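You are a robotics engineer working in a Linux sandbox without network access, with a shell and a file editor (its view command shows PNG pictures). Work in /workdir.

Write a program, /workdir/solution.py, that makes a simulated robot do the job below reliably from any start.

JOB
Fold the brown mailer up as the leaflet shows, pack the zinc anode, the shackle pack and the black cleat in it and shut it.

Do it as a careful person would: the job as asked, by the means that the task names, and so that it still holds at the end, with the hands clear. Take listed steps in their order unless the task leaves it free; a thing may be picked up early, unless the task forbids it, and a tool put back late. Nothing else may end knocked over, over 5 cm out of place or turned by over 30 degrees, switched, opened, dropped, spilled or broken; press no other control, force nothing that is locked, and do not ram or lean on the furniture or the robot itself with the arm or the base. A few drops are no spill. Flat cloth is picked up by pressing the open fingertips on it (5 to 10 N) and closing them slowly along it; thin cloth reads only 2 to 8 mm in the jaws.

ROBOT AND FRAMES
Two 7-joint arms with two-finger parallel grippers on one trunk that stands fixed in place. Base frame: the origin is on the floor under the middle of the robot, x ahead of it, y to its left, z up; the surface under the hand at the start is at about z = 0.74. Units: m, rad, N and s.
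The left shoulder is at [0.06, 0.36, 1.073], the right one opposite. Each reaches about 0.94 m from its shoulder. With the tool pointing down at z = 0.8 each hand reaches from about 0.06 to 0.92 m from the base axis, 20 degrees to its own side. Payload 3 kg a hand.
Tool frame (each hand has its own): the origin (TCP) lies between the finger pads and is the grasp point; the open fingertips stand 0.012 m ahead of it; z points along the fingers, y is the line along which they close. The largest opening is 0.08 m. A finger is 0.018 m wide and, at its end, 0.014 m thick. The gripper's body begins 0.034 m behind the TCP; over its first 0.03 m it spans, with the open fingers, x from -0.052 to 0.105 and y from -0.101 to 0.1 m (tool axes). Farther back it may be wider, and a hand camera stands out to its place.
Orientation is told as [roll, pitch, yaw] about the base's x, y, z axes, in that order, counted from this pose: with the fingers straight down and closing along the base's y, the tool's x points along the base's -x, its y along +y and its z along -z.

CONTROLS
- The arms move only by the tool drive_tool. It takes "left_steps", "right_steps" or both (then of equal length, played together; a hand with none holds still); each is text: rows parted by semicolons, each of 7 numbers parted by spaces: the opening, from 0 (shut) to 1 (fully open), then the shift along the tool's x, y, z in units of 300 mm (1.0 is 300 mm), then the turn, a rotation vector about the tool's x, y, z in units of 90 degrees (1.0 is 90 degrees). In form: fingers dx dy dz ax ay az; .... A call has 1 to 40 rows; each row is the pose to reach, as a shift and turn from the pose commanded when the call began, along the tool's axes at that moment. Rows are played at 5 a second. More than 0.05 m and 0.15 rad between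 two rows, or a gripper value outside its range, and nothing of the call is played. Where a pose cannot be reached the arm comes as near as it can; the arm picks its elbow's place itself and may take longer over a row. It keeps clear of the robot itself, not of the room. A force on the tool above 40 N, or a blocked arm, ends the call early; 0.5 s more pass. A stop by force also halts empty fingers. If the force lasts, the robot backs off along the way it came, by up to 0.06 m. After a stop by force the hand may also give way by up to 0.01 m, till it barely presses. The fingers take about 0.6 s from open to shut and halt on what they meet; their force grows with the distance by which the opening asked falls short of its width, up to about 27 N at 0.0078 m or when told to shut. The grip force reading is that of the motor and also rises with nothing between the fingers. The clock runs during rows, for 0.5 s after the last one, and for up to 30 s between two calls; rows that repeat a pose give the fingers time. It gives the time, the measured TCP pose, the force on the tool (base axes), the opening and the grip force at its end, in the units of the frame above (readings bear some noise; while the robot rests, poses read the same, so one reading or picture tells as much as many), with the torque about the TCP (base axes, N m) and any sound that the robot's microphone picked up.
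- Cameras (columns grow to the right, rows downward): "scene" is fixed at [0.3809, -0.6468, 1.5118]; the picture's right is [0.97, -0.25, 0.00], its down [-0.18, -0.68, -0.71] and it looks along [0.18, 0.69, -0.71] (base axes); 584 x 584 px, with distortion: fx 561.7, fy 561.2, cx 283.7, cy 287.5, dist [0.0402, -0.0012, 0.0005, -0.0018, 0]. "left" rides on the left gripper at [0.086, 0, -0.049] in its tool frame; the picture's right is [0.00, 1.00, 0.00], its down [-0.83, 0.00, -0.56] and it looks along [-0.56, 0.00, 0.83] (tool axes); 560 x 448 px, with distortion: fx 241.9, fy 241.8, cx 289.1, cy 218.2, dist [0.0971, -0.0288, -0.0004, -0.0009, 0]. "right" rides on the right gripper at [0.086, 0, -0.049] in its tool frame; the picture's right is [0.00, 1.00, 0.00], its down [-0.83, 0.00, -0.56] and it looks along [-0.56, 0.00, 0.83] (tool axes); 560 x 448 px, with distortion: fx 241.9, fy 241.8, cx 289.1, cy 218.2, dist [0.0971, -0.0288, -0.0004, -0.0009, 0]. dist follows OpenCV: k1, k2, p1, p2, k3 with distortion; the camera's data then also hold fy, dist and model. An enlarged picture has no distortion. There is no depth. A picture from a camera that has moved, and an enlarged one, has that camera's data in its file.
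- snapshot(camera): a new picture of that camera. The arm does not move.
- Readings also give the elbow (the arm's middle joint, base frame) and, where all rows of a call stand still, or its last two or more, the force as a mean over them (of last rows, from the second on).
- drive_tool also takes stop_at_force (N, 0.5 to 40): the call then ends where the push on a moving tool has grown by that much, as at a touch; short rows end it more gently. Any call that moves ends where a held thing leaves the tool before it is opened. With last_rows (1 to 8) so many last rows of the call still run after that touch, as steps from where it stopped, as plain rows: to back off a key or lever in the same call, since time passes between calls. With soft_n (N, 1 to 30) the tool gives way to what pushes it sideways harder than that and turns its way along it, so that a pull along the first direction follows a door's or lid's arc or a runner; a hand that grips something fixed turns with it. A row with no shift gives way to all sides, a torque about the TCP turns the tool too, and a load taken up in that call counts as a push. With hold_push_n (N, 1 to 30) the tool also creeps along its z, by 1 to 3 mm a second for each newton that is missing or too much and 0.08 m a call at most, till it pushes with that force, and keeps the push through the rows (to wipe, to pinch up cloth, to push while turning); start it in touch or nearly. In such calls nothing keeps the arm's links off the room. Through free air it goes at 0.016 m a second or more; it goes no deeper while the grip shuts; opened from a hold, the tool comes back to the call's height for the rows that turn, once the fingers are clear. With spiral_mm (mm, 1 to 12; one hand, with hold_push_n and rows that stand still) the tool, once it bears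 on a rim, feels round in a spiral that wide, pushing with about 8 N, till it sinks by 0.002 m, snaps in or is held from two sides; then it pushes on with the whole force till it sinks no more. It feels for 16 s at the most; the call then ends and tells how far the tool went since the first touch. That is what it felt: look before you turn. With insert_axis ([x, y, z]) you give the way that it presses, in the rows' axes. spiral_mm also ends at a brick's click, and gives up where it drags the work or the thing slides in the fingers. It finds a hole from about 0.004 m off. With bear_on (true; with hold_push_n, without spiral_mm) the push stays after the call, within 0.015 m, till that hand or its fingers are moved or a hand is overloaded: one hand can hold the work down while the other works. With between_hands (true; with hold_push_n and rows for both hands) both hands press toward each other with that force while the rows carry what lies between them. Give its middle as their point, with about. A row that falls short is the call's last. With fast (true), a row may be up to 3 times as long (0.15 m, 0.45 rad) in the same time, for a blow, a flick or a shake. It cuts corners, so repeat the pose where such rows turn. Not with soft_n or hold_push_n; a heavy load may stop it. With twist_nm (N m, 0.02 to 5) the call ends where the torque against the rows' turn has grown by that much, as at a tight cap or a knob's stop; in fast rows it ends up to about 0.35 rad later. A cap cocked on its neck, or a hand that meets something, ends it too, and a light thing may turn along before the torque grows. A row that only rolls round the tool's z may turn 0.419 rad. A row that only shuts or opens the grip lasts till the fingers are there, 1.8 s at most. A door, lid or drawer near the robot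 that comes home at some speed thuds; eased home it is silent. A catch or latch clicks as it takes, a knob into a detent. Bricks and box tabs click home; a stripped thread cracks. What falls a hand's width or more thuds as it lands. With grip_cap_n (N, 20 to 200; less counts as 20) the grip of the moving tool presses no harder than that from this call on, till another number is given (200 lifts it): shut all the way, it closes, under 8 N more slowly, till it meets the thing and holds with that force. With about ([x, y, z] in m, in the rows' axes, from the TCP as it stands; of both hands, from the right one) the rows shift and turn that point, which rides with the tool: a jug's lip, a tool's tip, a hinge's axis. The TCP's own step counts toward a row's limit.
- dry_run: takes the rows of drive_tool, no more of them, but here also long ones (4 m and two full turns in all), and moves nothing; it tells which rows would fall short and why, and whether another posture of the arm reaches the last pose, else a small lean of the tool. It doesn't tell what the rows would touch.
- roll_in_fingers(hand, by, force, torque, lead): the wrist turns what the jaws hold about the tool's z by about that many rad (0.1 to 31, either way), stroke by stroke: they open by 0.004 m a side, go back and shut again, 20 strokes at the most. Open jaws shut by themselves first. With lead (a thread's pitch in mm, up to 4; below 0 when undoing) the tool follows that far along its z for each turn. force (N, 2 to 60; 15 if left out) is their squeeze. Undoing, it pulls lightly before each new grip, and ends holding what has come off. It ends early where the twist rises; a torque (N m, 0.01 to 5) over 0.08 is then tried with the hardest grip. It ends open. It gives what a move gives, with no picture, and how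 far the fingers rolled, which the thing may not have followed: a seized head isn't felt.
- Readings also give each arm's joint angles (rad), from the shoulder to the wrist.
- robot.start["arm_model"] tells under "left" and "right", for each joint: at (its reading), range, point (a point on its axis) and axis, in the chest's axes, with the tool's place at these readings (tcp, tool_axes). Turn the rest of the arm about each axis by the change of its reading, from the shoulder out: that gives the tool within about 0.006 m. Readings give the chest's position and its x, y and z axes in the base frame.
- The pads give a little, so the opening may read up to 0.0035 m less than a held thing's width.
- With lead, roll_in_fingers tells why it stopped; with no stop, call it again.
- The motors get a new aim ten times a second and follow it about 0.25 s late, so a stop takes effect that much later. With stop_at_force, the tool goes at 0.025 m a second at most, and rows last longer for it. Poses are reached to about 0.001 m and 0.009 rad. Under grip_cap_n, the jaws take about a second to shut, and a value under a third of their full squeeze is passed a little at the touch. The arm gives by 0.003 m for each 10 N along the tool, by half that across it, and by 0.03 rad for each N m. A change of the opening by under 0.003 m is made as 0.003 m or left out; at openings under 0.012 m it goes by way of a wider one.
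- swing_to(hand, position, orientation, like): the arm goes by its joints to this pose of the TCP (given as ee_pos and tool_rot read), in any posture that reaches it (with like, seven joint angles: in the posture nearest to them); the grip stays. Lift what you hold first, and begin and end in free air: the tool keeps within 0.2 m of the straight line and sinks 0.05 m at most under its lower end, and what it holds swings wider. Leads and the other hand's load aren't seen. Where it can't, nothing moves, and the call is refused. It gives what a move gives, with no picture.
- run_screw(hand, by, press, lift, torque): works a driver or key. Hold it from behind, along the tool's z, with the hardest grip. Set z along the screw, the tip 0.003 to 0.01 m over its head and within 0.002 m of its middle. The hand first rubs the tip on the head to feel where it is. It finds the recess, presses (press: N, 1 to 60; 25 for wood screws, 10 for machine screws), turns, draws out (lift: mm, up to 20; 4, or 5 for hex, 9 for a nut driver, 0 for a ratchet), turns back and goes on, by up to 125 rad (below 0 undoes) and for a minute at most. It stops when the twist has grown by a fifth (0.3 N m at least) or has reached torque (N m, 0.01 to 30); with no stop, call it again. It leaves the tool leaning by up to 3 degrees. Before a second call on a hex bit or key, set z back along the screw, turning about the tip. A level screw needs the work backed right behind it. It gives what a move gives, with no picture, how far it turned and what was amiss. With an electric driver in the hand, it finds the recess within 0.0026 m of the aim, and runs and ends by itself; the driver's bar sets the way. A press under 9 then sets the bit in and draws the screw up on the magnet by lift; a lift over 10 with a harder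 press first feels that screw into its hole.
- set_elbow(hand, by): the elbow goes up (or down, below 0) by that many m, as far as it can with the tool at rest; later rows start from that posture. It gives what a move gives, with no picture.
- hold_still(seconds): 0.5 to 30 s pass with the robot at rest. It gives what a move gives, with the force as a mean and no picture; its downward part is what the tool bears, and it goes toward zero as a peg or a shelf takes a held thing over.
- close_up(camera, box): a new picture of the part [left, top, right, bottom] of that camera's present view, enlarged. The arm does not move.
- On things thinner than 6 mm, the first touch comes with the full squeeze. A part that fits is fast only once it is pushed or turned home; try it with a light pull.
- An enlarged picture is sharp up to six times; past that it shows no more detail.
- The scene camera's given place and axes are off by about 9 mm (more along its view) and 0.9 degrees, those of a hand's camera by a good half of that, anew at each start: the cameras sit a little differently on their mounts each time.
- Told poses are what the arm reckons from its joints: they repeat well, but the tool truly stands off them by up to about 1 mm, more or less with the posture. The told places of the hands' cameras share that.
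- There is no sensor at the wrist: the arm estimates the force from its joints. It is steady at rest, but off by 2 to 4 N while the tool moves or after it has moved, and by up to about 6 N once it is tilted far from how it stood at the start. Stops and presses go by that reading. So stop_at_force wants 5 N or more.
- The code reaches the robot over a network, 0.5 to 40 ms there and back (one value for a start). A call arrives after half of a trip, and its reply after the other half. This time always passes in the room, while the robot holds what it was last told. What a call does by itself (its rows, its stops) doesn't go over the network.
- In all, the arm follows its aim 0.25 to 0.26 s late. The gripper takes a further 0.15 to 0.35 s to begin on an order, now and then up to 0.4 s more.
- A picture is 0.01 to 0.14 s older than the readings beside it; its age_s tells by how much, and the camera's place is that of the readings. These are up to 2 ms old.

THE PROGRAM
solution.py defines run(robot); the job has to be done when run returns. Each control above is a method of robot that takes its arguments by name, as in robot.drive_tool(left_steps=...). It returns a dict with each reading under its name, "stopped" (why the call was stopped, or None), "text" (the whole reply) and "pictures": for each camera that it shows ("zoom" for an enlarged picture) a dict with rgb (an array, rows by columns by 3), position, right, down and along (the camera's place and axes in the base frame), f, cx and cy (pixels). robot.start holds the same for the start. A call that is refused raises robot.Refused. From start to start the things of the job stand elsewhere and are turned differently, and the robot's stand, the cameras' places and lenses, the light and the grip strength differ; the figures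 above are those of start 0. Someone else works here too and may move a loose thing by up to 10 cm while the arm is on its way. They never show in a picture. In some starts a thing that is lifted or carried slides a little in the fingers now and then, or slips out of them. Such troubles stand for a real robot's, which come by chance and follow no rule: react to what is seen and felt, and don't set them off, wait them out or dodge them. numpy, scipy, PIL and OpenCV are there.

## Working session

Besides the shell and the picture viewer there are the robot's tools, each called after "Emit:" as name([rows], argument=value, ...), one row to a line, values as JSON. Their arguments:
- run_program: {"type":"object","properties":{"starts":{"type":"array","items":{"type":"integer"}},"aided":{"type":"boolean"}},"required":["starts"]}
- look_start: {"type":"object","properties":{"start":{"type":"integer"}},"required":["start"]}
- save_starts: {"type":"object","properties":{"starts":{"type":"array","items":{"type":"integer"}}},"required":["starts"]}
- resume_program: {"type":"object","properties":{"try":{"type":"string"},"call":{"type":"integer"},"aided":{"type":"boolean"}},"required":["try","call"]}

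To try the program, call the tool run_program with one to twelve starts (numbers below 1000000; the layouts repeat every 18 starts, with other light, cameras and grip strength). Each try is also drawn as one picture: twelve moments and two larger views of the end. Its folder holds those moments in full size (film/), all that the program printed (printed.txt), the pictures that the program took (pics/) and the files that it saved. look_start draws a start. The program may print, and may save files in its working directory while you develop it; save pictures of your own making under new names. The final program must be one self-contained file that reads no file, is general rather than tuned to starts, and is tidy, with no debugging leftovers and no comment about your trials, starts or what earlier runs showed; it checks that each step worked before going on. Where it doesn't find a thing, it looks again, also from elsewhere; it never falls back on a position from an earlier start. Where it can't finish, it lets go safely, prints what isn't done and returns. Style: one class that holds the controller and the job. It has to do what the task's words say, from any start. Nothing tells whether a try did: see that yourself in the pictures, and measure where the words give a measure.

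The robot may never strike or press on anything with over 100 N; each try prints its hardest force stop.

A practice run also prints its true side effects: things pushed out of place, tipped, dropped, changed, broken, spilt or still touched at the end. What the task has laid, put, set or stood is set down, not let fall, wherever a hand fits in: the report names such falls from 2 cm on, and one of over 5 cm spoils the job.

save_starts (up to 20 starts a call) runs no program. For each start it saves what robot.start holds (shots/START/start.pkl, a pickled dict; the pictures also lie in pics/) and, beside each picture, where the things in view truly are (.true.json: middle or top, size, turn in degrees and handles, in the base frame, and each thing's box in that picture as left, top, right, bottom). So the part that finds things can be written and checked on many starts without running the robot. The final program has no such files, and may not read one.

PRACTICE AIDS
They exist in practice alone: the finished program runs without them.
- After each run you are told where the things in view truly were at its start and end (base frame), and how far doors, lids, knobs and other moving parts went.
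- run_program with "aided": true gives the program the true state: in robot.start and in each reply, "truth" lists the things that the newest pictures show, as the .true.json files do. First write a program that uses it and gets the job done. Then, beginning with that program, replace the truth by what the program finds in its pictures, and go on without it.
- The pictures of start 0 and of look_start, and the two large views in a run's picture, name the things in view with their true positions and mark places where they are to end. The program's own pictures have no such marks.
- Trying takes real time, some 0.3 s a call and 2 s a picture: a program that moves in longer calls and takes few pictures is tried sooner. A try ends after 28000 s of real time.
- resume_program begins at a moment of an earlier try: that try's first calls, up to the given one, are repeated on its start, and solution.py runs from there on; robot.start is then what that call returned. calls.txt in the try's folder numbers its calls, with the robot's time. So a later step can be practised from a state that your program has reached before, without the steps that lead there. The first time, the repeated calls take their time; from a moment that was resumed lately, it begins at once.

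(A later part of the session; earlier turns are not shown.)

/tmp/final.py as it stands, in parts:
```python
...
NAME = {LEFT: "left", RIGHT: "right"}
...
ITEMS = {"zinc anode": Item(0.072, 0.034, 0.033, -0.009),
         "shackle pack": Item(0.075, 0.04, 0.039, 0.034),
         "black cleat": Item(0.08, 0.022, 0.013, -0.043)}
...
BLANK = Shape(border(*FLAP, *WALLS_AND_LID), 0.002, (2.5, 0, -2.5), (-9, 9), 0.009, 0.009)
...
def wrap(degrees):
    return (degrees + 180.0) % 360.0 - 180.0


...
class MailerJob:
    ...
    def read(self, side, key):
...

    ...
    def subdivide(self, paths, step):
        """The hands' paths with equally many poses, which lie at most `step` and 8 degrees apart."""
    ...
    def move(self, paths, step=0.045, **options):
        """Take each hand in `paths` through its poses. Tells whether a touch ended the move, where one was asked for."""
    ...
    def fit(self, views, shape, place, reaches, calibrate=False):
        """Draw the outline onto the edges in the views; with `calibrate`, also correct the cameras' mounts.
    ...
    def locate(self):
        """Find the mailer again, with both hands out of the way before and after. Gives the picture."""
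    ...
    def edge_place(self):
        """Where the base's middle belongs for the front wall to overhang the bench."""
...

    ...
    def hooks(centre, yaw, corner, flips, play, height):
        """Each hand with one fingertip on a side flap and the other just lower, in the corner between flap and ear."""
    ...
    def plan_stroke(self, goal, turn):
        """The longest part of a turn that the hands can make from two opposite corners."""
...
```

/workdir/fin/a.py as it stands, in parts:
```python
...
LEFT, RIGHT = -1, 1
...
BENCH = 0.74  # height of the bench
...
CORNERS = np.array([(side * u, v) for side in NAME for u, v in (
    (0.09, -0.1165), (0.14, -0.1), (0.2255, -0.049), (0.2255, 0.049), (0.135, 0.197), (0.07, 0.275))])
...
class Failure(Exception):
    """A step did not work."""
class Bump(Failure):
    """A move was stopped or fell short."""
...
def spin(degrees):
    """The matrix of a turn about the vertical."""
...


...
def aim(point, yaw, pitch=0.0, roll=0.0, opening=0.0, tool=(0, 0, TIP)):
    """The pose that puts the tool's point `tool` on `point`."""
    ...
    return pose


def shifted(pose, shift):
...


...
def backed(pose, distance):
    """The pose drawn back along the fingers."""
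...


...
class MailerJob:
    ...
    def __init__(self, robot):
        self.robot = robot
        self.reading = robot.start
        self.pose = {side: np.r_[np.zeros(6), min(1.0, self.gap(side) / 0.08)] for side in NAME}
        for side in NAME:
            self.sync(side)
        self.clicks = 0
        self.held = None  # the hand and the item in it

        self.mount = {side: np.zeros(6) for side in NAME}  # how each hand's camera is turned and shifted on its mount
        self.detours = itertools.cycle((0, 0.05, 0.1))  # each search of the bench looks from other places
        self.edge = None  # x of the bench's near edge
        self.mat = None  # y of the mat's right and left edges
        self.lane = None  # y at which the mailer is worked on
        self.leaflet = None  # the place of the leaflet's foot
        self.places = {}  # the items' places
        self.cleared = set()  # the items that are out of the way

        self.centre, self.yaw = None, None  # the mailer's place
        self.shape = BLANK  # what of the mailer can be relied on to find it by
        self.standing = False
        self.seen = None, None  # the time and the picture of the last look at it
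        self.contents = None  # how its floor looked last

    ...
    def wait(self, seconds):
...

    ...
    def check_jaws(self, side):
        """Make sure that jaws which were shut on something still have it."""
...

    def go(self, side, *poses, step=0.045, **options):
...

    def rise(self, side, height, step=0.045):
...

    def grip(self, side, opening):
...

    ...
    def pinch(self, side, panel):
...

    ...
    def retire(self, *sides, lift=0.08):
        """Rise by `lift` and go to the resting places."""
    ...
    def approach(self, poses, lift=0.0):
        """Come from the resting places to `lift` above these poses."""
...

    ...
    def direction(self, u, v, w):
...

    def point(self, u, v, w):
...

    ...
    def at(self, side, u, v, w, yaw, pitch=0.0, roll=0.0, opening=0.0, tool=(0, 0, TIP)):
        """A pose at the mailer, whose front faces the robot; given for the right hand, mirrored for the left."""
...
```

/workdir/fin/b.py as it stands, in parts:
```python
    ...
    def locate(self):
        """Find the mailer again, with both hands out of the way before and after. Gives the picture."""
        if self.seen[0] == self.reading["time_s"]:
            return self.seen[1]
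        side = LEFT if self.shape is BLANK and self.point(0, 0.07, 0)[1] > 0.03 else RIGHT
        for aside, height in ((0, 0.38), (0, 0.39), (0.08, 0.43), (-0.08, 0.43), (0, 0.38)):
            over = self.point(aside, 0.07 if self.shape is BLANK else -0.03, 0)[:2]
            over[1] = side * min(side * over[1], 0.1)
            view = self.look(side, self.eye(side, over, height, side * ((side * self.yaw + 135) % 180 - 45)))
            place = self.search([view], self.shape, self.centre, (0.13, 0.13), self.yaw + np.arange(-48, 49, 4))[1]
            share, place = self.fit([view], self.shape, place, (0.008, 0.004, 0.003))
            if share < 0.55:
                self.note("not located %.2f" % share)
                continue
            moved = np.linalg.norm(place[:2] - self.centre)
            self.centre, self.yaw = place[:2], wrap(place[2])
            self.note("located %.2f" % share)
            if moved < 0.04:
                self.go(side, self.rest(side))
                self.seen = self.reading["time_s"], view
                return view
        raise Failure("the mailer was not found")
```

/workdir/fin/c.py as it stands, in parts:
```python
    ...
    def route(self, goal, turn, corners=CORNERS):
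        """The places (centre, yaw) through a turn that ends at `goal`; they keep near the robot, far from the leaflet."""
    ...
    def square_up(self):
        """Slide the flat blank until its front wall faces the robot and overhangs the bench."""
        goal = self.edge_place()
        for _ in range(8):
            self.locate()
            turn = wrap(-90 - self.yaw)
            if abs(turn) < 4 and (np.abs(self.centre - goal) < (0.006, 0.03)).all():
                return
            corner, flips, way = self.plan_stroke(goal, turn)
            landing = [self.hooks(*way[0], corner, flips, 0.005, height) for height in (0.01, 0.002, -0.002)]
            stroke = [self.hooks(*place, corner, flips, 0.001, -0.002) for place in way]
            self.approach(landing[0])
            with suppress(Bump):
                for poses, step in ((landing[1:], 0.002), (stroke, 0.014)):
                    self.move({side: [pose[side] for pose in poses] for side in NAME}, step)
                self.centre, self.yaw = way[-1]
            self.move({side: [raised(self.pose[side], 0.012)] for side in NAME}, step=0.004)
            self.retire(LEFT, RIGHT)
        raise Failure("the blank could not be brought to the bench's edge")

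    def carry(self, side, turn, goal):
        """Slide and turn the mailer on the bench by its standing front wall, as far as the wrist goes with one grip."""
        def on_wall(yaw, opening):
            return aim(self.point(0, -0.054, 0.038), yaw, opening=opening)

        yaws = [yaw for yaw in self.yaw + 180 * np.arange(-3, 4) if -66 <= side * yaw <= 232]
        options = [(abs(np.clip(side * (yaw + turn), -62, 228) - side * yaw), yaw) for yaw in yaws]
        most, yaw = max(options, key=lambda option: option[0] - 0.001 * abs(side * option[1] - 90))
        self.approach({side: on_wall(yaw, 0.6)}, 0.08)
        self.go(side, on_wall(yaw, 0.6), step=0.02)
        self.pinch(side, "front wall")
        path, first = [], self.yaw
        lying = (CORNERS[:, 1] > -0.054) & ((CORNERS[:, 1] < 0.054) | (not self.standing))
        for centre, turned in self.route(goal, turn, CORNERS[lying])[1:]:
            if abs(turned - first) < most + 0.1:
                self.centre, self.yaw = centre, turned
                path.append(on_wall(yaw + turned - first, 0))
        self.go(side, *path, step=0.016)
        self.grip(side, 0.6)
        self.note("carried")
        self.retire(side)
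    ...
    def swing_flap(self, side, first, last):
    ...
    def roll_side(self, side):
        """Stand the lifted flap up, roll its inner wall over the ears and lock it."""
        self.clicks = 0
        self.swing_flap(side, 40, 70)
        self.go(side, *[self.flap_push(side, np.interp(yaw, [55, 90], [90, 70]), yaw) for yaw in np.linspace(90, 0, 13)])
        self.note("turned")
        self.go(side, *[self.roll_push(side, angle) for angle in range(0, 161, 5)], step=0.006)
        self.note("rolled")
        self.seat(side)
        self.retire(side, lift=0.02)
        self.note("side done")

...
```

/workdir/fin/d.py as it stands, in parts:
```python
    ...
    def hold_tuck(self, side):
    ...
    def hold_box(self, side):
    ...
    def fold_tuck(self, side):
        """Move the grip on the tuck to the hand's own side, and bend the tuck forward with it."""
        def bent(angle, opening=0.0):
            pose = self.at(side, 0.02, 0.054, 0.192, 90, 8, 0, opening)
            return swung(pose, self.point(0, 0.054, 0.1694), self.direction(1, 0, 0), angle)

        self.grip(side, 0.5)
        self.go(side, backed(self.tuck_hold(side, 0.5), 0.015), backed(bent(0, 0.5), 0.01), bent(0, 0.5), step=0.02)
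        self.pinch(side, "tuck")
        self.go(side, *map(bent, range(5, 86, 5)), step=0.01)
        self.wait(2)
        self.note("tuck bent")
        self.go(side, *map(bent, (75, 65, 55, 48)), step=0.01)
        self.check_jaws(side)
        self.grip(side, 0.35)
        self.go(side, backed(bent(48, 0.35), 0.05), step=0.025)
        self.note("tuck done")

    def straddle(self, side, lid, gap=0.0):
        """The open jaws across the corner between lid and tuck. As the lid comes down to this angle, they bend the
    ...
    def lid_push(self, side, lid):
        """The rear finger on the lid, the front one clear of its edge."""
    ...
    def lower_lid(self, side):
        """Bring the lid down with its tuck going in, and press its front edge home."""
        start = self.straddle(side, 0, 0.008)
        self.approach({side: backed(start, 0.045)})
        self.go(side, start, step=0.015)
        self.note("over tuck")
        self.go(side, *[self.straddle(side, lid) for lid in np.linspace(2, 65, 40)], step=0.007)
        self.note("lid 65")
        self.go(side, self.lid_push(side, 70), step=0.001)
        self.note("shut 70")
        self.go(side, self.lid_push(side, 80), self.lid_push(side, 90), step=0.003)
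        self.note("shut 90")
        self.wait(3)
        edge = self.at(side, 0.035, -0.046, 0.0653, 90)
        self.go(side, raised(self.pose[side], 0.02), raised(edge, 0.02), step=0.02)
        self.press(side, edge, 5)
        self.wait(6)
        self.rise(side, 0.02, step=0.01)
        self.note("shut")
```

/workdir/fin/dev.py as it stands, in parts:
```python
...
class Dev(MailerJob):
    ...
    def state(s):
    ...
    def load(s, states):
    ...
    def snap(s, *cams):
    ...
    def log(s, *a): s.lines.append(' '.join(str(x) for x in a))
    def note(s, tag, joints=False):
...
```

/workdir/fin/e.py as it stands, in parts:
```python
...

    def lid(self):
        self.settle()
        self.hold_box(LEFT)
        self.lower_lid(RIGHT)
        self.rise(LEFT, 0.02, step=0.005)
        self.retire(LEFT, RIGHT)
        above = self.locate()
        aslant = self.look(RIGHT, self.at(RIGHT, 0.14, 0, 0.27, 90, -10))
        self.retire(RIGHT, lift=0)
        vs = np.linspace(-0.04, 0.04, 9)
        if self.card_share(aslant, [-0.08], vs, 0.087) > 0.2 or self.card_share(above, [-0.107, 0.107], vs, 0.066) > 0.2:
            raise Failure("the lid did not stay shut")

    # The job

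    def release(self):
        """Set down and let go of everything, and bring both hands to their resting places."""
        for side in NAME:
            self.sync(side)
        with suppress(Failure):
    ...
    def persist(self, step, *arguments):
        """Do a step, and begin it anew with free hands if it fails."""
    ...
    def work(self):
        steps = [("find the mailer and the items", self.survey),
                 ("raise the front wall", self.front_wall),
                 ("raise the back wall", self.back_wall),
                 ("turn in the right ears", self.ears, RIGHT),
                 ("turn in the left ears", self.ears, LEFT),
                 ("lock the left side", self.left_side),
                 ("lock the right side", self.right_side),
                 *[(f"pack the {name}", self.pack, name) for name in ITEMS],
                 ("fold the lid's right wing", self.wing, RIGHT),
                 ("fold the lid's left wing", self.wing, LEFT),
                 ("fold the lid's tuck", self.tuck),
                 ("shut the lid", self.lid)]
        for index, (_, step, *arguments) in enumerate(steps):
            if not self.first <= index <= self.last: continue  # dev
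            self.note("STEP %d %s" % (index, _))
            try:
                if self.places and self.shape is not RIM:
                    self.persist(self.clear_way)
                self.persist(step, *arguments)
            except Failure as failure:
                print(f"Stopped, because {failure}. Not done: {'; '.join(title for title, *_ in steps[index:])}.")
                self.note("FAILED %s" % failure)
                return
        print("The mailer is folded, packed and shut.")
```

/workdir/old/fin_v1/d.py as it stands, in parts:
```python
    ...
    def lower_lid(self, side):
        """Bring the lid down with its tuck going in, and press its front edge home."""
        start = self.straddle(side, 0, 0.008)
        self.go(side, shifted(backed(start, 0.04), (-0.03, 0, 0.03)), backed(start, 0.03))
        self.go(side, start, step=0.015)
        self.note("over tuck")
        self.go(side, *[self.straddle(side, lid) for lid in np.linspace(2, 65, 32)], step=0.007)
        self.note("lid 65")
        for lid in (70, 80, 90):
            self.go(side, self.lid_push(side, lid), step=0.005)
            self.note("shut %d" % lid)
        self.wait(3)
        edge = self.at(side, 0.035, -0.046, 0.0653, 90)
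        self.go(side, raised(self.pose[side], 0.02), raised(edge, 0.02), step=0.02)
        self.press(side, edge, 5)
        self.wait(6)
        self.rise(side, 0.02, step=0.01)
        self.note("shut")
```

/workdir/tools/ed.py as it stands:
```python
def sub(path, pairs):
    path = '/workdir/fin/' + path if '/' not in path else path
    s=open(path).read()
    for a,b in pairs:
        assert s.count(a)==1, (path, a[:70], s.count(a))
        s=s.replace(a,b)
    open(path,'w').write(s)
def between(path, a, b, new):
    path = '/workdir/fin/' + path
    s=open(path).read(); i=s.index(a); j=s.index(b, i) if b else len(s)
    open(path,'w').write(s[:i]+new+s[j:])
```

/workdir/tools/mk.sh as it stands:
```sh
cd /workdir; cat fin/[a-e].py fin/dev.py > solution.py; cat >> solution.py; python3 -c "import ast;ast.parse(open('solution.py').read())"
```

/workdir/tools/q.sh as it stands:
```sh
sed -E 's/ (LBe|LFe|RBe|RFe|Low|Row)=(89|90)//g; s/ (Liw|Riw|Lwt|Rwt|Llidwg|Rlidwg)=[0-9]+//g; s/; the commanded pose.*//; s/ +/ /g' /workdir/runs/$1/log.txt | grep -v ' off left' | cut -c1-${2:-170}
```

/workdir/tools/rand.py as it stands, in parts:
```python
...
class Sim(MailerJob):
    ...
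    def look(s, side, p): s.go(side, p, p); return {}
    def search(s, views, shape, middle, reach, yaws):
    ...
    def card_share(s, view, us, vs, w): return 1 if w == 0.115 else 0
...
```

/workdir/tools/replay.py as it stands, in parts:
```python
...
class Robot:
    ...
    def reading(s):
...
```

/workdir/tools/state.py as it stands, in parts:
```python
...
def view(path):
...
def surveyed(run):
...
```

```bash
cd /workdir; cp old/fin_v1/e.py fin/e.py; python3 - <<'E'
import sys; sys.path.insert(0,'tools')
from ed import *
sub('d.py',[('''        self.wait(2)
        self.note("tuck bent")
        self.go(side, *map(bent, (75, 65, 55, 48)), step=0.01)
        self.check_jaws(side)
''','''        self.wait(2)
        self.tuck_bent = True
        self.note("tuck bent")
        self.go(side, *map(bent, (75, 65, 55, 48)), step=0.01)
'''),
('''        self.approach({side: backed(start, 0.045)})
''','''        self.go(side, shifted(backed(start, 0.04), (-0.03, 0, 0.03)), backed(start, 0.03))
''')])
sub('a.py',[('''        self.standing = False
''','''        self.standing, self.tuck_bent = False, False
''')])
between('e.py','    def lid(self):','    # The job','''    def lid(self):
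        """A lid that is partly down hides the rim, so a further try goes by the place where the mailer was last held."""
        if self.tuck_bent:
            self.hold_box(LEFT)
        else:
            self.locate()
            self.hold_tuck(RIGHT)
            self.hold_box(LEFT)
            self.fold_tuck(RIGHT)
        self.lower_lid(RIGHT)
        self.rise(LEFT, 0.02, step=0.005)
        self.retire(LEFT, RIGHT)
        aslant = self.look(RIGHT, self.at(RIGHT, 0.14, 0, 0.27, 90, -10))
        self.retire(RIGHT, lift=0)
        vs = np.linspace(-0.04, 0.04, 9)
        if self.card_share(aslant, [-0.08], vs, 0.087) > 0.2 or self.card_share(self.locate(), [-0.107, 0.107], vs, 0.066) > 0.2:
            raise Failure("the lid did not stay shut")

''')
E
sed -n '/def lid(self)/,/def release/p' fin/e.py
cat > /tmp/job.py <<E
ST=$(cat /tmp/st61.txt)
def job(d):
    d.load([ST]); d.seen = d.reading['time_s'], None
    low = d.lower_lid; cuts = [30, 50, 65, 70]
    def cut(side):
        if not cuts: return low(side)
        end = cuts.pop(0)
        start = d.straddle(side, 0, 0.008)
        d.go(side, shifted(backed(start, 0.04), (-0.03, 0, 0.03)), backed(start, 0.03))
        d.go(side, start, step=0.015); d.note('over')
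        d.go(side, *[d.straddle(side, lid) for lid in np.arange(2, min(end, 65) + 1, 1.6)], step=0.007); d.note('cut %d' % end)
        if end > 65: d.go(side, d.lid_push(side, 70), step=0.001); d.note('cut')
        raise Bump('test')
    d.lower_lid = cut
    d.persist(d.lid); d.snap('scene')
E
bash tools/mk.sh < /tmp/job.py
```

```text
    def lid(self):
        """A lid that is partly down hides the rim, so a further try goes by the place where the mailer was last held."""
        if self.tuck_bent:
            self.hold_box(LEFT)
        else:
            self.locate()
            self.hold_tuck(RIGHT)
            self.hold_box(LEFT)
            self.fold_tuck(RIGHT)
        self.lower_lid(RIGHT)
        self.rise(LEFT, 0.02, step=0.005)
        self.retire(LEFT, RIGHT)
        aslant = self.look(RIGHT, self.at(RIGHT, 0.14, 0, 0.27, 90, -10))
        self.retire(RIGHT, lift=0)
        vs = np.linspace(-0.04, 0.04, 9)
        if self.card_share(aslant, [-0.08], vs, 0.087) > 0.2 or self.card_share(self.locate(), [-0.107, 0.107], vs, 0.066) > 0.2:
            raise Failure("the lid did not stay shut")

    # The job

    def release(self):
```

Emit:
resume_program(try="057_start61", call=364, aided=true)

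```text
start 61: the program ran to its end; ended at 1018 s after 110 calls; force stops 0; side effects: none; picture: runs/061_start61/film.png
truly, at the start (base frame, m): brown mailer middle [0.474, 0.091, 0.741], turned -88.0 degrees; zinc anode middle [0.644, 0.358, 0.748], turned 114.0 degrees; brown mailer inside top [0.478, 0.091, 0.743], turned -88.0 degrees; shackle pack middle [0.714, -0.195, 0.748], turned 116.0 degrees; black cleat middle [0.738, 0.454, 0.748], turned 46.0 degrees; brown mailer right outer wall middle [0.478, -0.034, 0.741], turned to -0.0 degrees (shut 90.0, open 0.0); brown mailer right wall top middle [0.479, -0.069, 0.741], turned to 0.0 degrees (shut 90.0, open 0.0); brown mailer right inner wall middle [0.48, -0.103, 0.741], turned to 0.0 degrees (shut 90.0, open 0.0); brown mailer right back ear middle [0.561, -0.02, 0.741], turned to 0.0 degrees (shut 90.0, open 0.0); brown mailer right front ear middle [0.393, -0.026, 0.741], turned to -0.0 degrees (shut 90.0, open 0.0); brown mailer back wall middle [0.559, 0.094, 0.741], turned to -0.0 degrees (shut 90.0, open 0.0); brown mailer front wall middle [0.388, 0.088, 0.741], turned to -0.0 degrees (shut 90.0, open 0.0); brown mailer right lid wing middle [0.647, -0.008, 0.741], turned to 0.0 degrees (shut 90.0, open 0.0); brown mailer lid middle [0.643, 0.097, 0.741], turned to -0.0 degrees (shut 90.0, open 0.0); brown mailer left outer wall middle [0.469, 0.216, 0.741], turned to -0.0 degrees (shut 90.0, open 0.0); brown mailer left back ear middle [0.554, 0.208, 0.741], turned to 0.0 degrees (shut 90.0, open 0.0)
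truly, at the end (base frame, m): brown mailer middle [0.546, 0.049, 0.741], turned -90.0 degrees; zinc anode middle [0.55, 0.058, 0.751], turned -177.0 degrees; brown mailer inside top [0.55, 0.049, 0.743], turned -90.0 degrees; shackle pack middle [0.553, 0.014, 0.751], turned 0.0 degrees; black cleat middle [0.554, 0.092, 0.751], turned -1.0 degrees; glass cloth middle [0.525, -0.436, 0.757], its own corners [[0.6, -0.386, 0.743], [0.566, -0.506, 0.741], [0.592, -0.546, 0.758], [0.391, -0.376, 0.742]], 33% lying open; brown mailer left wall top middle [0.547, 0.139, 0.805], turned to 81.5 degrees (shut 90.0, open 0.0); brown mailer left outer wall middle [0.547, 0.142, 0.773], turned to 89.6 degrees (shut 90.0, open 0.0); brown mailer left lid wing middle [0.547, 0.13, 0.78], turned to 91.9 degrees (shut 90.0, open 0.0); brown mailer left inner wall middle [0.547, 0.135, 0.775], turned to 97.7 degrees (shut 90.0, open 0.0); brown mailer lid middle [0.547, 0.049, 0.803], turned to 90.2 degrees (shut 90.0, open 0.0); brown mailer right wall top middle [0.546, -0.041, 0.805], turned to 80.5 degrees (shut 90.0, open 0.0); brown mailer tuck flap middle [0.495, 0.049, 0.774], turned to 89.4 degrees (shut 90.0, open 0.0); brown mailer front wall middle [0.492, 0.049, 0.773], turned to 89.4 degrees (shut 90.0, open 0.0); wing nut middle [0.565, 0.58, 0.751], turned -90.0 degrees; brown mailer right outer wall middle [0.546, -0.045, 0.773], turned to 89.6 degrees (shut 90.0, open 0.0)
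truly, parts that move: brown mailer right outer wall turns from 90 (shut) to 0 (open) degrees: -0 at the start, -0 to 89.6 on the way, 89.6 at the end; brown mailer right wall top turns from 90 (shut) to 0 (open) degrees: 0 at the start, 0 to 80.5 on the way, 80.5 at the end; brown mailer right inner wall turns from 90 (shut) to 0 (open) degrees: 0 at the start, 0 to 98.9 on the way, 98.8 at the end; brown mailer right back ear turns from 90 (shut) to 0 (open) degrees: 0 at the start, 0 to 0 on the way, 0 at the end; brown mailer right front ear turns from 90 (shut) to 0 (open) degrees: -0 at the start, -0 to -0 on the way, -0 at the end; brown mailer back wall turns from 90 (shut) to 0 (open) degrees: -0 at the start, -0 to 91.2 on the way, 90.9 at the end; brown mailer front wall turns from 90 (shut) to 0 (open) degrees: -0 at the start, -0 to 89.9 on the way, 89.4 at the end; brown mailer right lid wing turns from 90 (shut) to 0 (open) degrees: 0 at the start, 0 to 91.8 on the way, 91.7 at the end
```

```bash
cd /workdir; bash tools/q.sh 061_start61
```

```text
#4 tuck held t811 Bw=90 Fw=90 | d(0.4 -1.1 0) 0.4 t0 | l(-1 1 -0) r(1 -0 1)
#12 press 0.0080 t820 Bw=90 Fw=90 | d(-0.6 -0.1 0) 0.4 t0 | l(-4 4 16) r(1 1 1)
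#17 tuck bent t830 Bw=90 Fw=90 tuck=83 | d(0.4 -0.1 0) 0.4 t0 | l(-4 5 14) r(3 1 2)
#20 tuck done t834 Bw=90 Fw=90 tuck=45 | d(0.4 -0.1 0) 0.4 t0 | l(-3 5 14) r(4 1 0)
#22 over t839 Bw=90 Fw=90 tuck=45 | d(0.4 -0.1 0) 0.4 t0 | l(-3 5 13) r(2 0 1)
#23 cut 30 t844 Bw=91 Fw=90 lid=29 tuck=79 | d(0.3 0.9 0) 0.4 t0 | l(-2 6 13) r(-0 1 2)
#23 RETRY test t844 Bw=91 Fw=90 lid=29 tuck=79 | d(0.3 0.9 0) 0.4 t0 | l(-2 6 13) r(-0 1 2)
#36 press 0.0065 t864 Bw=91 Fw=90 lid=14 tuck=45 | d(0.3 0.9 0) 0.4 t0 | l(-3 3 13) r(0 -0 -0)
#38 over t868 Bw=91 Fw=90 lid=14 tuck=45 | d(0.3 0.9 0) 0.4 t0 | l(-3 3 11) r(-0 1 0)
#39 cut 50 t875 Bw=90 Fw=90 lid=51 tuck=117 | d(0.3 0.9 0) 0.4 t0 | l(-3 4 11) r(-2 0 5)
#39 RETRY test t875 Bw=90 Fw=90 lid=51 tuck=117 | d(0.3 0.9 0) 0.4 t0 | l(-3 4 11) r(-2 0 5)
#53 press 0.0080 t894 Bw=90 Fw=90 lid=27 tuck=66 | d(0.3 0.9 0) 0.4 t0 | l(-5 4 17) r(0 0 -0)
#55 over t898 Bw=90 Fw=90 lid=27 tuck=66 | d(0.3 0.9 0) 0.4 t0 | l(-7 4 18) r(1 0 2)
#57 cut 65 t908 Bw=90 Fw=90 lid=65 tuck=118 | d(1.3 1.9 0) 0.4 t0 | l(-4 3 14) r(-1 0 5)
#57 RETRY test t908 Bw=90 Fw=90 lid=65 tuck=118 | d(1.3 1.9 0) 0.4 t0 | l(-4 3 14) r(-1 0 5)
#63 off right [ 0.9 0.6 -2.3] [ 1.7 0.4 -2.1]
#70 press 0.0065 t928 Bw=90 Fw=90 lid=37 tuck=70 | d(1.3 1.9 0) 0.4 t0 | l(-4 2 12) r(2 -0 -1)
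#72 over t934 Bw=90 Fw=90 lid=37 tuck=70 | d(1.3 1.9 0) 0.4 t0 | l(-3 4 10) r(1 1 2)
#74 cut 70 t943 Bw=90 Fw=90 lid=68 tuck=115 | d(1.3 1.9 0) 0.4 t0 | l(-2 4 9) r(-0 -0 4)
#75 cut t947 Bw=91 Fw=90 lid=70 tuck=104 | d(1.3 1.9 0) 0.4 t0 | l(-3 4 9) r(4 -1 2)
#75 RETRY test t947 Bw=91 Fw=90 lid=70 tuck=104 | d(1.3 1.9 0) 0.4 t0 | l(-3 4 9) r(4 -1 2)
#88 press 0.0065 t967 Bw=91 Fw=90 lid=70 tuck=104 | d(1.3 1.9 0) 0.4 t0 | l(-6 4 14) r(2 -0 -0)
#90 over tuck t971 Bw=91 Fw=90 lid=70 tuck=104 | d(1.3 1.9 0) 0.4 t0 | l(-2 3 10) r(0 0 -0)
#92 lid 65 t980 Bw=91 Fw=90 lid=86 tuck=94 | d(1.3 1.9 0) 0.4 t0 | l(-2 4 10) r(2 0 2)
#93 shut 70 t984 Bw=91 Fw=90 lid=86 tuck=94 | d(1.3 1.9 0) 0.4 t0 | l(-1 4 10) r(2 -0 1)
#94 shut 90 t986 Bw=91 Fw=90 lid=88 tuck=92 | d(1.3 1.9 0) 0.4 t0 | l(-1 4 10) r(2 -1 4)
#99 off right [-0.1 0.2 2.5] [ 0.4 -1.7 8.2]
#99 press 0.0035 t994 Fw=89 lid=90 tuck=89 | d(1.3 1.9 0) 0.4 t0 | l(-2 4 9) r(0 -2 8)
#101 shut t1001 Fw=89 lid=90 tuck=89 | d(1.3 1.9 0) 0.4 t0 | l(-2 4 10) r(2 -1 -2)
#106 card [-0.08 -0.14 -0.24 -0.32 -0.39 -0.39 -0.38 -0.35 -0.14] t1011 Fw=89 lid=90 tuck=89 | d(1.3 1.9 0) 0.4 t0 | l(-0 2 -2) r(1 1 0)
#108 located 1.00 t1015 Bw=91 Fw=89 lid=90 tuck=89 | d(-0.6 -0.7 0) 0.1 t0 at [0.547 0.048] -90.1 | l(0 0 0) r(-0 0 -0)
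#109 card [-0.03 -0.36 -0.05 -0.36 -0.18 -0.36 -0.26 -0.17 -0.25 -0.3 -0.3 -0.36 -0.36 -0.39 -0.41 -0.37 -0.4 -0.4 ] t1018 Fw=89 lid=90 tuck=89 | d(-0.6 -0.7 0) 0.1 t0 | 
```

```bash
cd /workdir; ls runs/057_start57/pics | grep png | sed -n '4,22p' | tr '\n' ' '; sed -n '55,66p' runs/057_start57/calls.txt | tr '\n' ';'; grep -hE '!!' runs/05[456]_*/log.txt | grep -vE 'click|left the tool|as much as' | cut -c1-200;  grep -B3 -E '!!.*(above|force on)' runs/05[456]_*/log.txt | grep -v '!!' | cut -c1-130 | head -40
```

```text
005_right.png 007_right.png 010_right.png 015_left.png 017_left.png 020_left.png 024_right.png 029_left.png 032_left.png 047_right.png 050_right.png 063_left.png 067_left.png 079_right.png 093_right.png 095_right.png 097_right.png 099_right.png 102_right.png 55 85.3 s drive_tool;56 86.6 s drive_tool;57 88.1 s drive_tool;58 89.3 s drive_tool;59 90.4 s drive_tool;60 92.1 s drive_tool;61 93.0 s drive_tool;62 95.3 s drive_tool;63 98.7 s drive_tool;64 98.7 s snapshot;65 101.3 s drive_tool;66 102.5 s swing_to;#50 !! stopped in row 3 (right hand): the force on the tool passed its limit at 40 N (the readings are from after the  
#18 !!  ['right hand out of reach, approached as far as the arm can: row 15 (row 15: the arm is stretched; short by 0.004 m and 0.017 rad)'] 
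#20 !!  ['right hand out of reach, approached as far as the arm can: row 1 (row 1: the arm is stretched; short by 0.013 m and 0.0 rad)'] 
#21 !!  ['right hand out of reach, approached as far as the arm can: row 1 (row 1: the arm would meet the other arm; short by 0.026 m and 0.0 rad)'] 
#24 !!  ['right hand out of reach, approached as far as the arm can: row 12 (row 12: the arm is stretched; short by 0.004 m and 0.0 rad)'] 
#26 !!  ['right hand out of reach, approached as far as the arm can: row 1 (row 1: the arm is stretched; short by 0.015 m and 0.0 rad)'] 
#27 !!  ['right hand out of reach, approached as far as the arm can: row 1 (row 1: the arm is stretched; short by 0.029 m and 0.0 rad)'] 
#30 !!  ['right hand out of reach, approached as far as the arm can: row 12 (row 12: the arm is stretched; short by 0.004 m and 0.0 rad)'] 
#32 !!  ['right hand out of reach, approached as far as the arm can: row 1 (row 1: the arm is stretched; short by 0.015 m and 0.0 rad)'] 
#33 !!  ['right hand out of reach, approached as far as the arm can: row 1 (row 1: the arm is stretched; short by 0.029 m and 0.0 rad)'] 
#36 !!  ['right hand out of reach, approached as far as the arm can: row 12 (row 12: the arm is stretched; short by 0.004 m and 0.0 rad)'] 
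#38 !!  ['right hand out of reach, approached as far as the arm can: row 1 (row 1: the arm is stretched; short by 0.015 m and 0.0 rad)'] 
#39 !!  ['right hand out of reach, approached as far as the arm can: row 1 (row 1: the arm would meet the other arm; short by 0.029 m and 0.0 rad)'] 
#42 !!  ['right hand out of reach, approached as far as the arm can: row 12 (row 12: the arm is stretched; short by 0.004 m and 0.0 rad)'] 
#44 !!  ['right hand out of reach, approached as far as the arm can: row 1 (row 1: the arm is stretched; short by 0.015 m and 0.0 rad)'] 
#45 !!  ['right hand out of reach, approached as far as the arm can: row 1 (row 1: the arm would meet the other arm; short by 0.029 m and 0.0 rad)'] 
#62 !! stopped in row 17 (right hand): the force on the tool passed its limit at 40 N (the readings are from after th  
#234 !! stopped in row 2 (left hand): the force on the tool passed its limit at 40 N (the readings are from after the   
#70 !! stopped in row 13 (left hand): the force on the tool passed its limit at 40 N (the readings are from after the  
runs/055_start42/log.txt-#41 parked black cleat [0.69 0.34 0.  ] t74 true [0.69, 0.34, 0.748] 0.0 | d(1.3 0.7 0) 0.0 t0 | l(-1 -1 
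runs/055_start42/log.txt-#44 located 0.84 t80  | d(0.4 -0.2 0) 0.1 t0 at [ 0.501 -0.023] -154.1 | l(-0 -2 0) r(0 -0 1)
runs/055_start42/log.txt-#49 off left [-0.  -0.4  3. ] [-3.1  1.4  6.5]
--
runs/055_start46/log.txt-#315 found black cleat 0.95 [ 0.74   0.369 -0.847] t697 true [0.74, 0.373, 0.748] 179.0 | d(-1.0 -0.6 0) 
runs/055_start46/log.txt-#317 found black cleat 0.93 [ 0.742  0.371 -0.842] t699 true [0.74, 0.373, 0.748] 179.0 | d(-1.0 -0.6 0) 
runs/055_start46/log.txt-#320 gripped 0.0132 t705  | d(-1.0 -0.6 0) 0.2 t0 | l(-0 -0 2) r(-1 -1 -1)
--
runs/055_start47/log.txt-#56 located 0.76 t99  | d(0.2 -1.3 0) 0.1 t0 at [0.494 0.004] -118.1 | l(1 1 1) r(-2 0 -2)
runs/055_start47/log.txt-#61 off left [0.  0.1 2.9] [-3.8  0.5  8.5]
runs/055_start47/log.txt-#61 off right [0.2 0.  3.2] [-3.4 -1.8  7. ]
--
runs/055_start49/log.txt-#232 off left [-0.  -0.5  3.9] [-2.8  1.9 10.1]
runs/055_start49/log.txt-#233 off left [ 0.2 -0.8  9.9] [-7.6  4.3 23. ]
runs/055_start49/log.txt-#233 pressed g0.0090 z0.0279 t559 Bw=88 Fw=84 LBe=90 LFe=90 Liw=110 Low=90 Lwt=71 lid=2 | d(0.3 -1.7 0) 0
--
runs/056_start53/log.txt-#57 gripped 0.0131 t90  | d(-0.1 0.3 0) 0.7 t0 | l(0 -1 2) r(0 0 1)
runs/056_start53/log.txt-#61 parked black cleat [0.7  0.27 0.  ] t96 true [0.703, 0.27, 0.748] 0.0 | d(-0.1 0.3 0) 0.7 t0 | l(0 -1
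runs/056_start53/log.txt-#64 located 0.82 t102  | d(-0.3 0.3 0) 0.7 t0 at [ 0.481 -0.01 ] 154.3 | l(1 -1 0) r(1 -0 0)
```

```bash
cd /workdir; python3 - <<'E' > /tmp/st57.txt
import sys; sys.argv=['x']; exec(open('tools/state.py').read().split("if __name__")[0])
j,pics=surveyed('057_start57'); L = lambda a: np.round(np.array(a, float), 5).tolist()
v=view([p for p in pics if '079_' in p][0]); place=j.search([v],BLANK,j.centre,(.13,.13),j.yaw+np.arange(-48,49,4))[1]; place=j.fit([v],BLANK,place,(.008,.004,.003))[1]
print(dict(t=0, edge=L(j.edge), lane=L(j.lane), mat=L(j.mat), leaflet=L(j.leaflet), centre=L(place[:2]), yaw=L(place[2]), standing=False, cleared=list(ITEMS), shape='BLANK', mount={k: L(v) for k, v in j.mount.items()}, places={k: L(v) for k, v in j.places.items()}))
E
cat > /tmp/job.py <<E
ST=$(cat /tmp/st57.txt)
def job(d):
    d.load([ST]); goal = d.edge_place(); turn = wrap(-90 - d.yaw)
    corner, flips, way = d.plan_stroke(goal, turn)
    landing = [d.hooks(*way[0], corner, flips, 0.005, height) for height in (0.01, 0.002, -0.002)]
    stroke = [d.hooks(*place, corner, flips, 0.001, -0.002) for place in way]
    d.approach(landing[0])
    d.move({side: [pose[side] for pose in landing[1:]] for side in NAME}, 0.002)
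    paths = d.subdivide({side: [pose[side] for pose in stroke] for side in NAME}, 0.014)
    for i in range(0, len(paths[LEFT]), 2):
        d.move({side: paths[side][i:i + 2] for side in NAME}, 0.015)
        d.log('row', i, 't%.1f' % d.reading['time_s'], *['%s %s F%s q%s' % (NAME[h][0], d.pose[h][[0, 1, 3]].round(2), d.read(h, 'force').round(), d.read(h, 'joint angles').round(2)) for h in NAME])
E
bash tools/mk.sh < /tmp/job.py; python3 - <<'E'
import pickle,glob
s=pickle.load(open(glob.glob('/workdir/shots/*/start.pkl')[0],'rb'))
m=s['arm_model']['right']; print({k:(v if k=='range' else '') for k,v in m.items()} if isinstance(m,dict) else m)
E
```

```text
{'at': '', 'range': [[-2.86234, 2.86234], [-1.72788, 1.72788], [-2.86234, 2.86234], [0.10472, 3.03687], [-2.86234, 2.86234], [-0.57596, 3.12414], [-3.64774, 2.07694]], 'point': '', 'axis': '', 'slides': '', 'tcp': '', 'tool_axes': ''}
```

Emit:
resume_program(try="057_start57", call=65, aided=true)

```text
start 57: the program ran to its end; ended at 127 s after 22 calls; force stops 0; side effects: parcel right front ear is still touched; parcel right side is still touched; parcel right roll is still touched; parcel left side is still touched; parcel left roll is still touched; picture: runs/062_start57/film.png
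truly, at the start (base frame, m): brown mailer middle [0.503, -0.053, 0.741], turned -16.0 degrees; zinc anode middle [0.36, 0.155, 0.748], turned -118.0 degrees; brown mailer inside top [0.504, -0.049, 0.743], turned -16.0 degrees; shackle pack middle [0.372, -0.266, 0.748], turned -45.0 degrees; black cleat middle [0.446, 0.288, 0.748], turned 16.0 degrees; brown mailer right front ear middle [0.588, -0.166, 0.741], turned to -0.0 degrees (shut 90.0, open 0.0); brown mailer tuck flap middle [0.573, 0.187, 0.741], turned to -0.0 degrees (shut 90.0, open 0.0); brown mailer left lid wing middle [0.45, 0.14, 0.741], turned to 0.0 degrees (shut 90.0, open 0.0); brown mailer front wall middle [0.479, -0.135, 0.741], turned to 0.0 degrees (shut 90.0, open 0.0); brown mailer right outer wall middle [0.623, -0.088, 0.741], turned to -0.0 degrees (shut 90.0, open 0.0); brown mailer right wall top middle [0.656, -0.098, 0.741], turned to 0.0 degrees (shut 90.0, open 0.0); brown mailer right inner wall middle [0.689, -0.108, 0.741], turned to 0.0 degrees (shut 90.0, open 0.0); brown mailer lid middle [0.55, 0.11, 0.741], turned to -0.0 degrees (shut 90.0, open 0.0); red pouring cup middle [0.605, 0.398, 0.77], turned -90.0 degrees; brown mailer left back ear middle [0.417, 0.06, 0.741], turned to 0.0 degrees (shut 90.0, open 0.0); brown mailer back wall middle [0.527, 0.029, 0.741], turned to -0.0 degrees (shut 90.0, open 0.0)
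truly, at the end (base frame, m): brown mailer middle [0.343, -0.022, 0.742], turned -89.0 degrees; zinc anode middle [0.594, 0.27, 0.748], turned 0.0 degrees; brown mailer inside top [0.347, -0.022, 0.743], turned -89.0 degrees; shackle pack middle [0.409, -0.32, 0.748], turned 0.0 degrees; black cleat middle [0.419, 0.27, 0.748], turned 0.0 degrees; brown mailer right wall top middle [0.345, -0.182, 0.741], turned to 0.4 degrees (shut 90.0, open 0.0); brown mailer left wall top middle [0.34, 0.138, 0.741], turned to 0.2 degrees (shut 90.0, open 0.0); brown mailer right outer wall middle [0.344, -0.147, 0.741], turned to -0.0 degrees (shut 90.0, open 0.0); brown mailer left outer wall middle [0.341, 0.103, 0.741], turned to -0.0 degrees (shut 90.0, open 0.0); brown mailer right front ear middle [0.26, -0.137, 0.742], turned to 0.1 degrees (shut 90.0, open 0.0); brown mailer left back ear middle [0.425, 0.093, 0.742], turned to 0.1 degrees (shut 90.0, open 0.0); brown mailer left inner wall middle [0.34, 0.172, 0.742], turned to 0.2 degrees (shut 90.0, open 0.0); brown mailer right inner wall middle [0.345, -0.216, 0.742], turned to -0.0 degrees (shut 90.0, open 0.0); brown mailer right back ear middle [0.428, -0.134, 0.742], turned to 0.1 degrees (shut 90.0, open 0.0); brown mailer left front ear middle [0.257, 0.091, 0.741], turned to 0.0 degrees (shut 90.0, open 0.0); brown mailer left lid wing middle [0.511, 0.086, 0.742], turned to 0.0 degrees (shut 90.0, open 0.0)
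truly, parts that move: brown mailer right front ear turns from 90 (shut) to 0 (open) degrees: -0 at the start, -0 to 0.2 on the way, 0.1 at the end; brown mailer tuck flap turns from 90 (shut) to 0 (open) degrees: -0 at the start, -0 to -0 on the way, -0 at the end; brown mailer left lid wing turns from 90 (shut) to 0 (open) degrees: 0 at the start, 0 to 0 on the way, 0 at the end; brown mailer front wall turns from 90 (shut) to 0 (open) degrees: 0 at the start, 0 to 0 on the way, 0 at the end; brown mailer right outer wall turns from 90 (shut) to 0 (open) degrees: -0 at the start, -0 to -0 on the way, -0 at the end; brown mailer right wall top turns from 90 (shut) to 0 (open) degrees: 0 at the start, 0 to 0.4 on the way, 0.4 at the end; brown mailer right inner wall turns from 90 (shut) to 0 (open) degrees: 0 at the start, 0 to 0 on the way, -0 at the end; brown mailer lid turns from 90 (shut) to 0 (open) degrees: -0 at the start, -0 to -0 on the way, -0 at the end
```

```bash
cd /workdir; bash tools/q.sh 062_start57 230 | grep -v ' off '
```

```text
row 0 t110.7 l [ 0.36 0.03 -16.42] F[-1. 0. 7.] q[ 0.61 0.45 0.16 2.53 -0.26 0.15 0.72] r [ 0.62 -0.14 163.58] F[2. 1. 3.] q[ 0.26 0.69 0.1 1.98 -0.08 0.44 -2.44]
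row 2 t111.7 l [ 0.33 0.02 -16.42] F[-1. 1. 8.] q[ 0.67 0.43 0.15 2.57 -0.26 0.13 0.78] r [ 0.6 -0.14 163.58] F[4. 0. 3.] q[ 0.28 0.65 0.09 2.08 -0.06 0.39 -2.45]
row 4 t112.6 l [ 0.31 0.01 -16.42] F[2. 2. 8.] q[ 0.74 0.42 0.14 2.6 -0.26 0.11 0.83] r [ 0.57 -0.15 163.58] F[3. 0. 4.] q[ 0.28 0.6 0.09 2.18 -0.07 0.34 -2.44]
row 6 t113.5 l [ 0.32 0.03 -23.78] F[-4. -0. 11.] q[ 0.65 0.41 0.18 2.62 -0.3 0.11 0.69] r [ 0.56 -0.16 156.22] F[3. 1. 5.] q[ 0.29 0.56 0.07 2.25 -0.03 0.29 -2.35]
row 8 t114.5 l [ 0.32 0.04 -28.68] F[-5. -2. 10.] q[ 0.6 0.4 0.19 2.64 -0.34 0.1 0.61] r [ 0.54 -0.17 151.32] F[ 3. -2. 4.] q[ 0.3 0.54 0.06 2.3 -0.01 0.27 -2.28]
row 10 t115.4 l [ 0.32 0.06 -33.59] F[-4. -2. 8.] q[ 0.55 0.4 0.21 2.65 -0.38 0.1 0.52] r [ 0.53 -0.18 146.41] F[ 2. -0. 4.] q[ 0.33 0.52 0.03 2.36 0.01 0.23 -2.21]
row 12 t116.4 l [ 0.33 0.07 -38.49] F[-3. -2. 8.] q[ 0.5 0.39 0.22 2.67 -0.41 0.09 0.44] r [ 0.51 -0.18 141.51] F[ 3. -3. 3.] q[ 0.35 0.49 0.02 2.43 0.03 0.19 -2.14]
row 14 t117.3 l [ 0.33 0.08 -43.4 ] F[-4. -1. 10.] q[ 0.48 0.39 0.21 2.68 -0.46 0.09 0.36] r [ 0.49 -0.19 136.6 ] F[ 3. -2. 5.] q[ 0.37 0.46 0.01 2.5 0.06 0.15 -2.06]
row 16 t118.2 l [ 0.33 0.09 -48.3 ] F[-2. -0. 11.] q[ 0.43 0.38 0.23 2.7 -0.49 0.09 0.28] r [ 0.46 -0.19 131.7 ] F[ 3. -4. 4.] q[ 0.4 0.43 0. 2.57 0.09 0.1 -1.98]
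row 18 t119.2 l [ 0.33 0.1 -52.39] F[-1. -0. 10.] q[ 0.41 0.37 0.23 2.71 -0.52 0.09 0.23] r [ 0.44 -0.19 127.61] F[ 3. -5. 6.] q[ 0.43 0.4 -0. 2.63 0.12 0.06 -1.92]
row 20 t120.1 l [ 0.32 0.1 -55.66] F[ 0. -1. 11.] q[ 0.39 0.37 0.22 2.73 -0.55 0.08 0.18] r [ 0.42 -0.19 124.34] F[ 2. -4. 6.] q[ 0.47 0.39 -0.01 2.68 0.14 0.03 -1.85]
row 22 t121.1 l [ 0.32 0.11 -60.57] F[ 0. -1. 10.] q[ 0.37 0.36 0.22 2.75 -0.6 0.07 0.11] r [ 0.4 -0.19 119.43] F[ 2. -3. 5.] q[ 0.52 0.36 -0.01 2.75 0.18 -0.02 -1.76]
row 24 t122.0 l [ 0.33 0.12 -65.47] F[-4. -0. 11.] q[ 0.3 0.36 0.25 2.74 -0.62 0.09 0.01] r [ 0.38 -0.19 114.53] F[ 1. -1. 5.] q[ 0.55 0.35 0.01 2.79 0.24 -0.04 -1.68]
row 26 t123.0 l [ 0.34 0.13 -70.38] F[-5. 1. 14.] q[ 0.26 0.37 0.27 2.74 -0.65 0.1 -0.08] r [ 0.36 -0.18 109.62] F[ 2. -4. 6.] q[ 0.6 0.34 0.01 2.83 0.29 -0.07 -1.59]
row 28 t123.9 l [ 0.35 0.13 -75.28] F[-6. 2. 15.] q[ 0.2 0.38 0.3 2.72 -0.66 0.13 -0.18] r [ 0.34 -0.18 104.72] F[ 2. -4. 6.] q[ 0.62 0.33 0.04 2.86 0.34 -0.09 -1.52]
row 30 t124.8 l [ 0.36 0.13 -80.19] F[-6. 2. 13.] q[ 0.15 0.39 0.33 2.69 -0.66 0.16 -0.28] r [ 0.33 -0.18 99.81] F[ 0. -4. 7.] q[ 0.64 0.32 0.07 2.89 0.39 -0.11 -1.43]
row 32 t125.8 l [ 0.38 0.13 -87.55] F[-7. 3. 16.] q[ 0.09 0.41 0.37 2.64 -0.68 0.2 -0.42] r [ 0.31 -0.17 92.45] F[ 2. -6. 8.] q[ 0.7 0.32 0.09 2.92 0.48 -0.13 -1.31]
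row 34 t126.5 l [ 0.39 0.13 -90. ] F[-8. 5. 13.] q[ 0.07 0.43 0.38 2.62 -0.68 0.22 -0.47] r [ 0.3 -0.17 90. ] F[ 1. -5. 9.] q[ 0.7 0.32 0.12 2.92 0.51 -0.14 -1.27]
```

```bash
cd /workdir; python3 - <<'E'
import sys; sys.path.insert(0,'tools')
from ed import *
sub('c.py',[('''                for poses, step in ((landing[1:], 0.002), (stroke, 0.014)):
                    self.move({side: [pose[side] for pose in poses] for side in NAME}, step)
                self.centre, self.yaw = way[-1]
''','''                for poses, step in ((landing[1:], 0.002), (stroke, 0.007)):
                    self.move({side: [pose[side] for pose in poses] for side in NAME}, step)
            self.centre, self.yaw = (self.pose[LEFT] + self.pose[RIGHT])[:2] / 2, wrap(self.pose[LEFT][3] - 180 * flips[LEFT])
'''),
('''        def on_wall(yaw, opening):
            return aim(self.point(0, -0.054, 0.038), yaw, opening=opening)

        yaws = [yaw for yaw in self.yaw + 180 * np.arange(-3, 4) if -66 <= side * yaw <= 232]
        options = [(abs(np.clip(side * (yaw + turn), -62, 228) - side * yaw), yaw) for yaw in yaws]
        most, yaw = max(options, key=lambda option: option[0] - 0.001 * abs(side * option[1] - 90))
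        self.approach({side: on_wall(yaw, 0.6)}, 0.08)
        self.go(side, on_wall(yaw, 0.6), step=0.02)
        self.pinch(side, "front wall")
        path, first = [], self.yaw
        lying = (CORNERS[:, 1] > -0.054) & ((CORNERS[:, 1] < 0.054) | (not self.standing))
        for centre, turned in self.route(goal, turn, CORNERS[lying])[1:]:
            if abs(turned - first) < most + 0.1:
                self.centre, self.yaw = centre, turned
                path.append(on_wall(yaw + turned - first, 0))
        self.go(side, *path, step=0.016)
        self.grip(side, 0.6)
''','''        def on_wall(centre, yaw, opening=0.0):
            return aim(np.r_[centre, BENCH] + spin(yaw) @ [0, -0.054, 0.038], hand + yaw - self.yaw, opening=opening)

        yaws = [yaw for yaw in self.yaw + 180 * np.arange(-3, 4) if -66 <= side * yaw <= 232]
        options = [(abs(np.clip(side * (yaw + turn), -62, 228) - side * yaw), yaw) for yaw in yaws]
        most, hand = max(options, key=lambda option: option[0] - 0.001 * abs(side * option[1] - 90))
        lying = (CORNERS[:, 1] > -0.054) & ((CORNERS[:, 1] < 0.054) | (not self.standing))
        way = [place for place in self.route(goal, turn, CORNERS[lying])[1:] if abs(place[1] - self.yaw) < most + 0.1]
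        start = on_wall(self.centre, self.yaw, 0.6)
        self.approach({side: start}, 0.08)
        self.go(side, start, step=0.02)
        self.pinch(side, "front wall")
        try:
            self.go(side, *[on_wall(*place) for place in way], step=0.016)
        finally:
            self.yaw = wrap(self.yaw + self.pose[side][3] - hand)
            self.centre = self.pose[side][:2] + self.direction(0, 0.054, 0)[:2]
        self.grip(side, 0.6)
'''),
('''        self.clicks = 0
        self.swing_flap(side, 40, 70)
''','''        self.swing_flap(side, 40, 70)
''')])
sub('e.py',[('''            self.note("STEP %d %s" % (index, _))
''','''            self.note("STEP %d %s" % (index, _))
            self.clicks = 0
''')])
sub('a.py',[('''        self.clicks = 0
''','''        self.clicks = 0  # how many were heard in the present step
''')])
sub('b.py',[('''        for aside, height in ((0, 0.38), (0, 0.39), (0.08, 0.43), (-0.08, 0.43), (0, 0.38)):
''','''        for aside, height, scope in ((0, 0.38, 1), (0, 0.39, 1), (0.08, 0.43, 1.7), (-0.08, 0.43, 1.7), (0, 0.38, 1)):
'''),
('''            place = self.search([view], self.shape, self.centre, (0.13, 0.13), self.yaw + np.arange(-48, 49, 4))[1]
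''','''            yaws = self.yaw + np.arange(-48 * scope, 49 * scope, 4)
            place = self.search([view], self.shape, self.centre, [0.13 * scope] * 2, yaws)[1]
''')])
E
cat > /tmp/job.py <<E
ST=$(cat /tmp/st57.txt)
def job(d):
    d.load([ST]); d.seen = d.reading['time_s'], None
    d.persist(d.front_wall)
    go = d.go; cuts = [0.6]
    def cut(side, *poses, **o):
        if o.get('step') == 0.016 and cuts:
            go(side, *poses[:int(len(poses) * cuts.pop())], **o); raise Bump('test')
        return go(side, *poses, **o)
    d.go = cut
    d.persist(d.back_wall)
    cuts.append(0.5); d.persist(d.settle)
    d.centre = d.centre + [0.0, 0.15]; d.yaw += 60; d.seen = None, None; d.locate()
E
bash tools/mk.sh < /tmp/job.py
```

```text
(no output)
```

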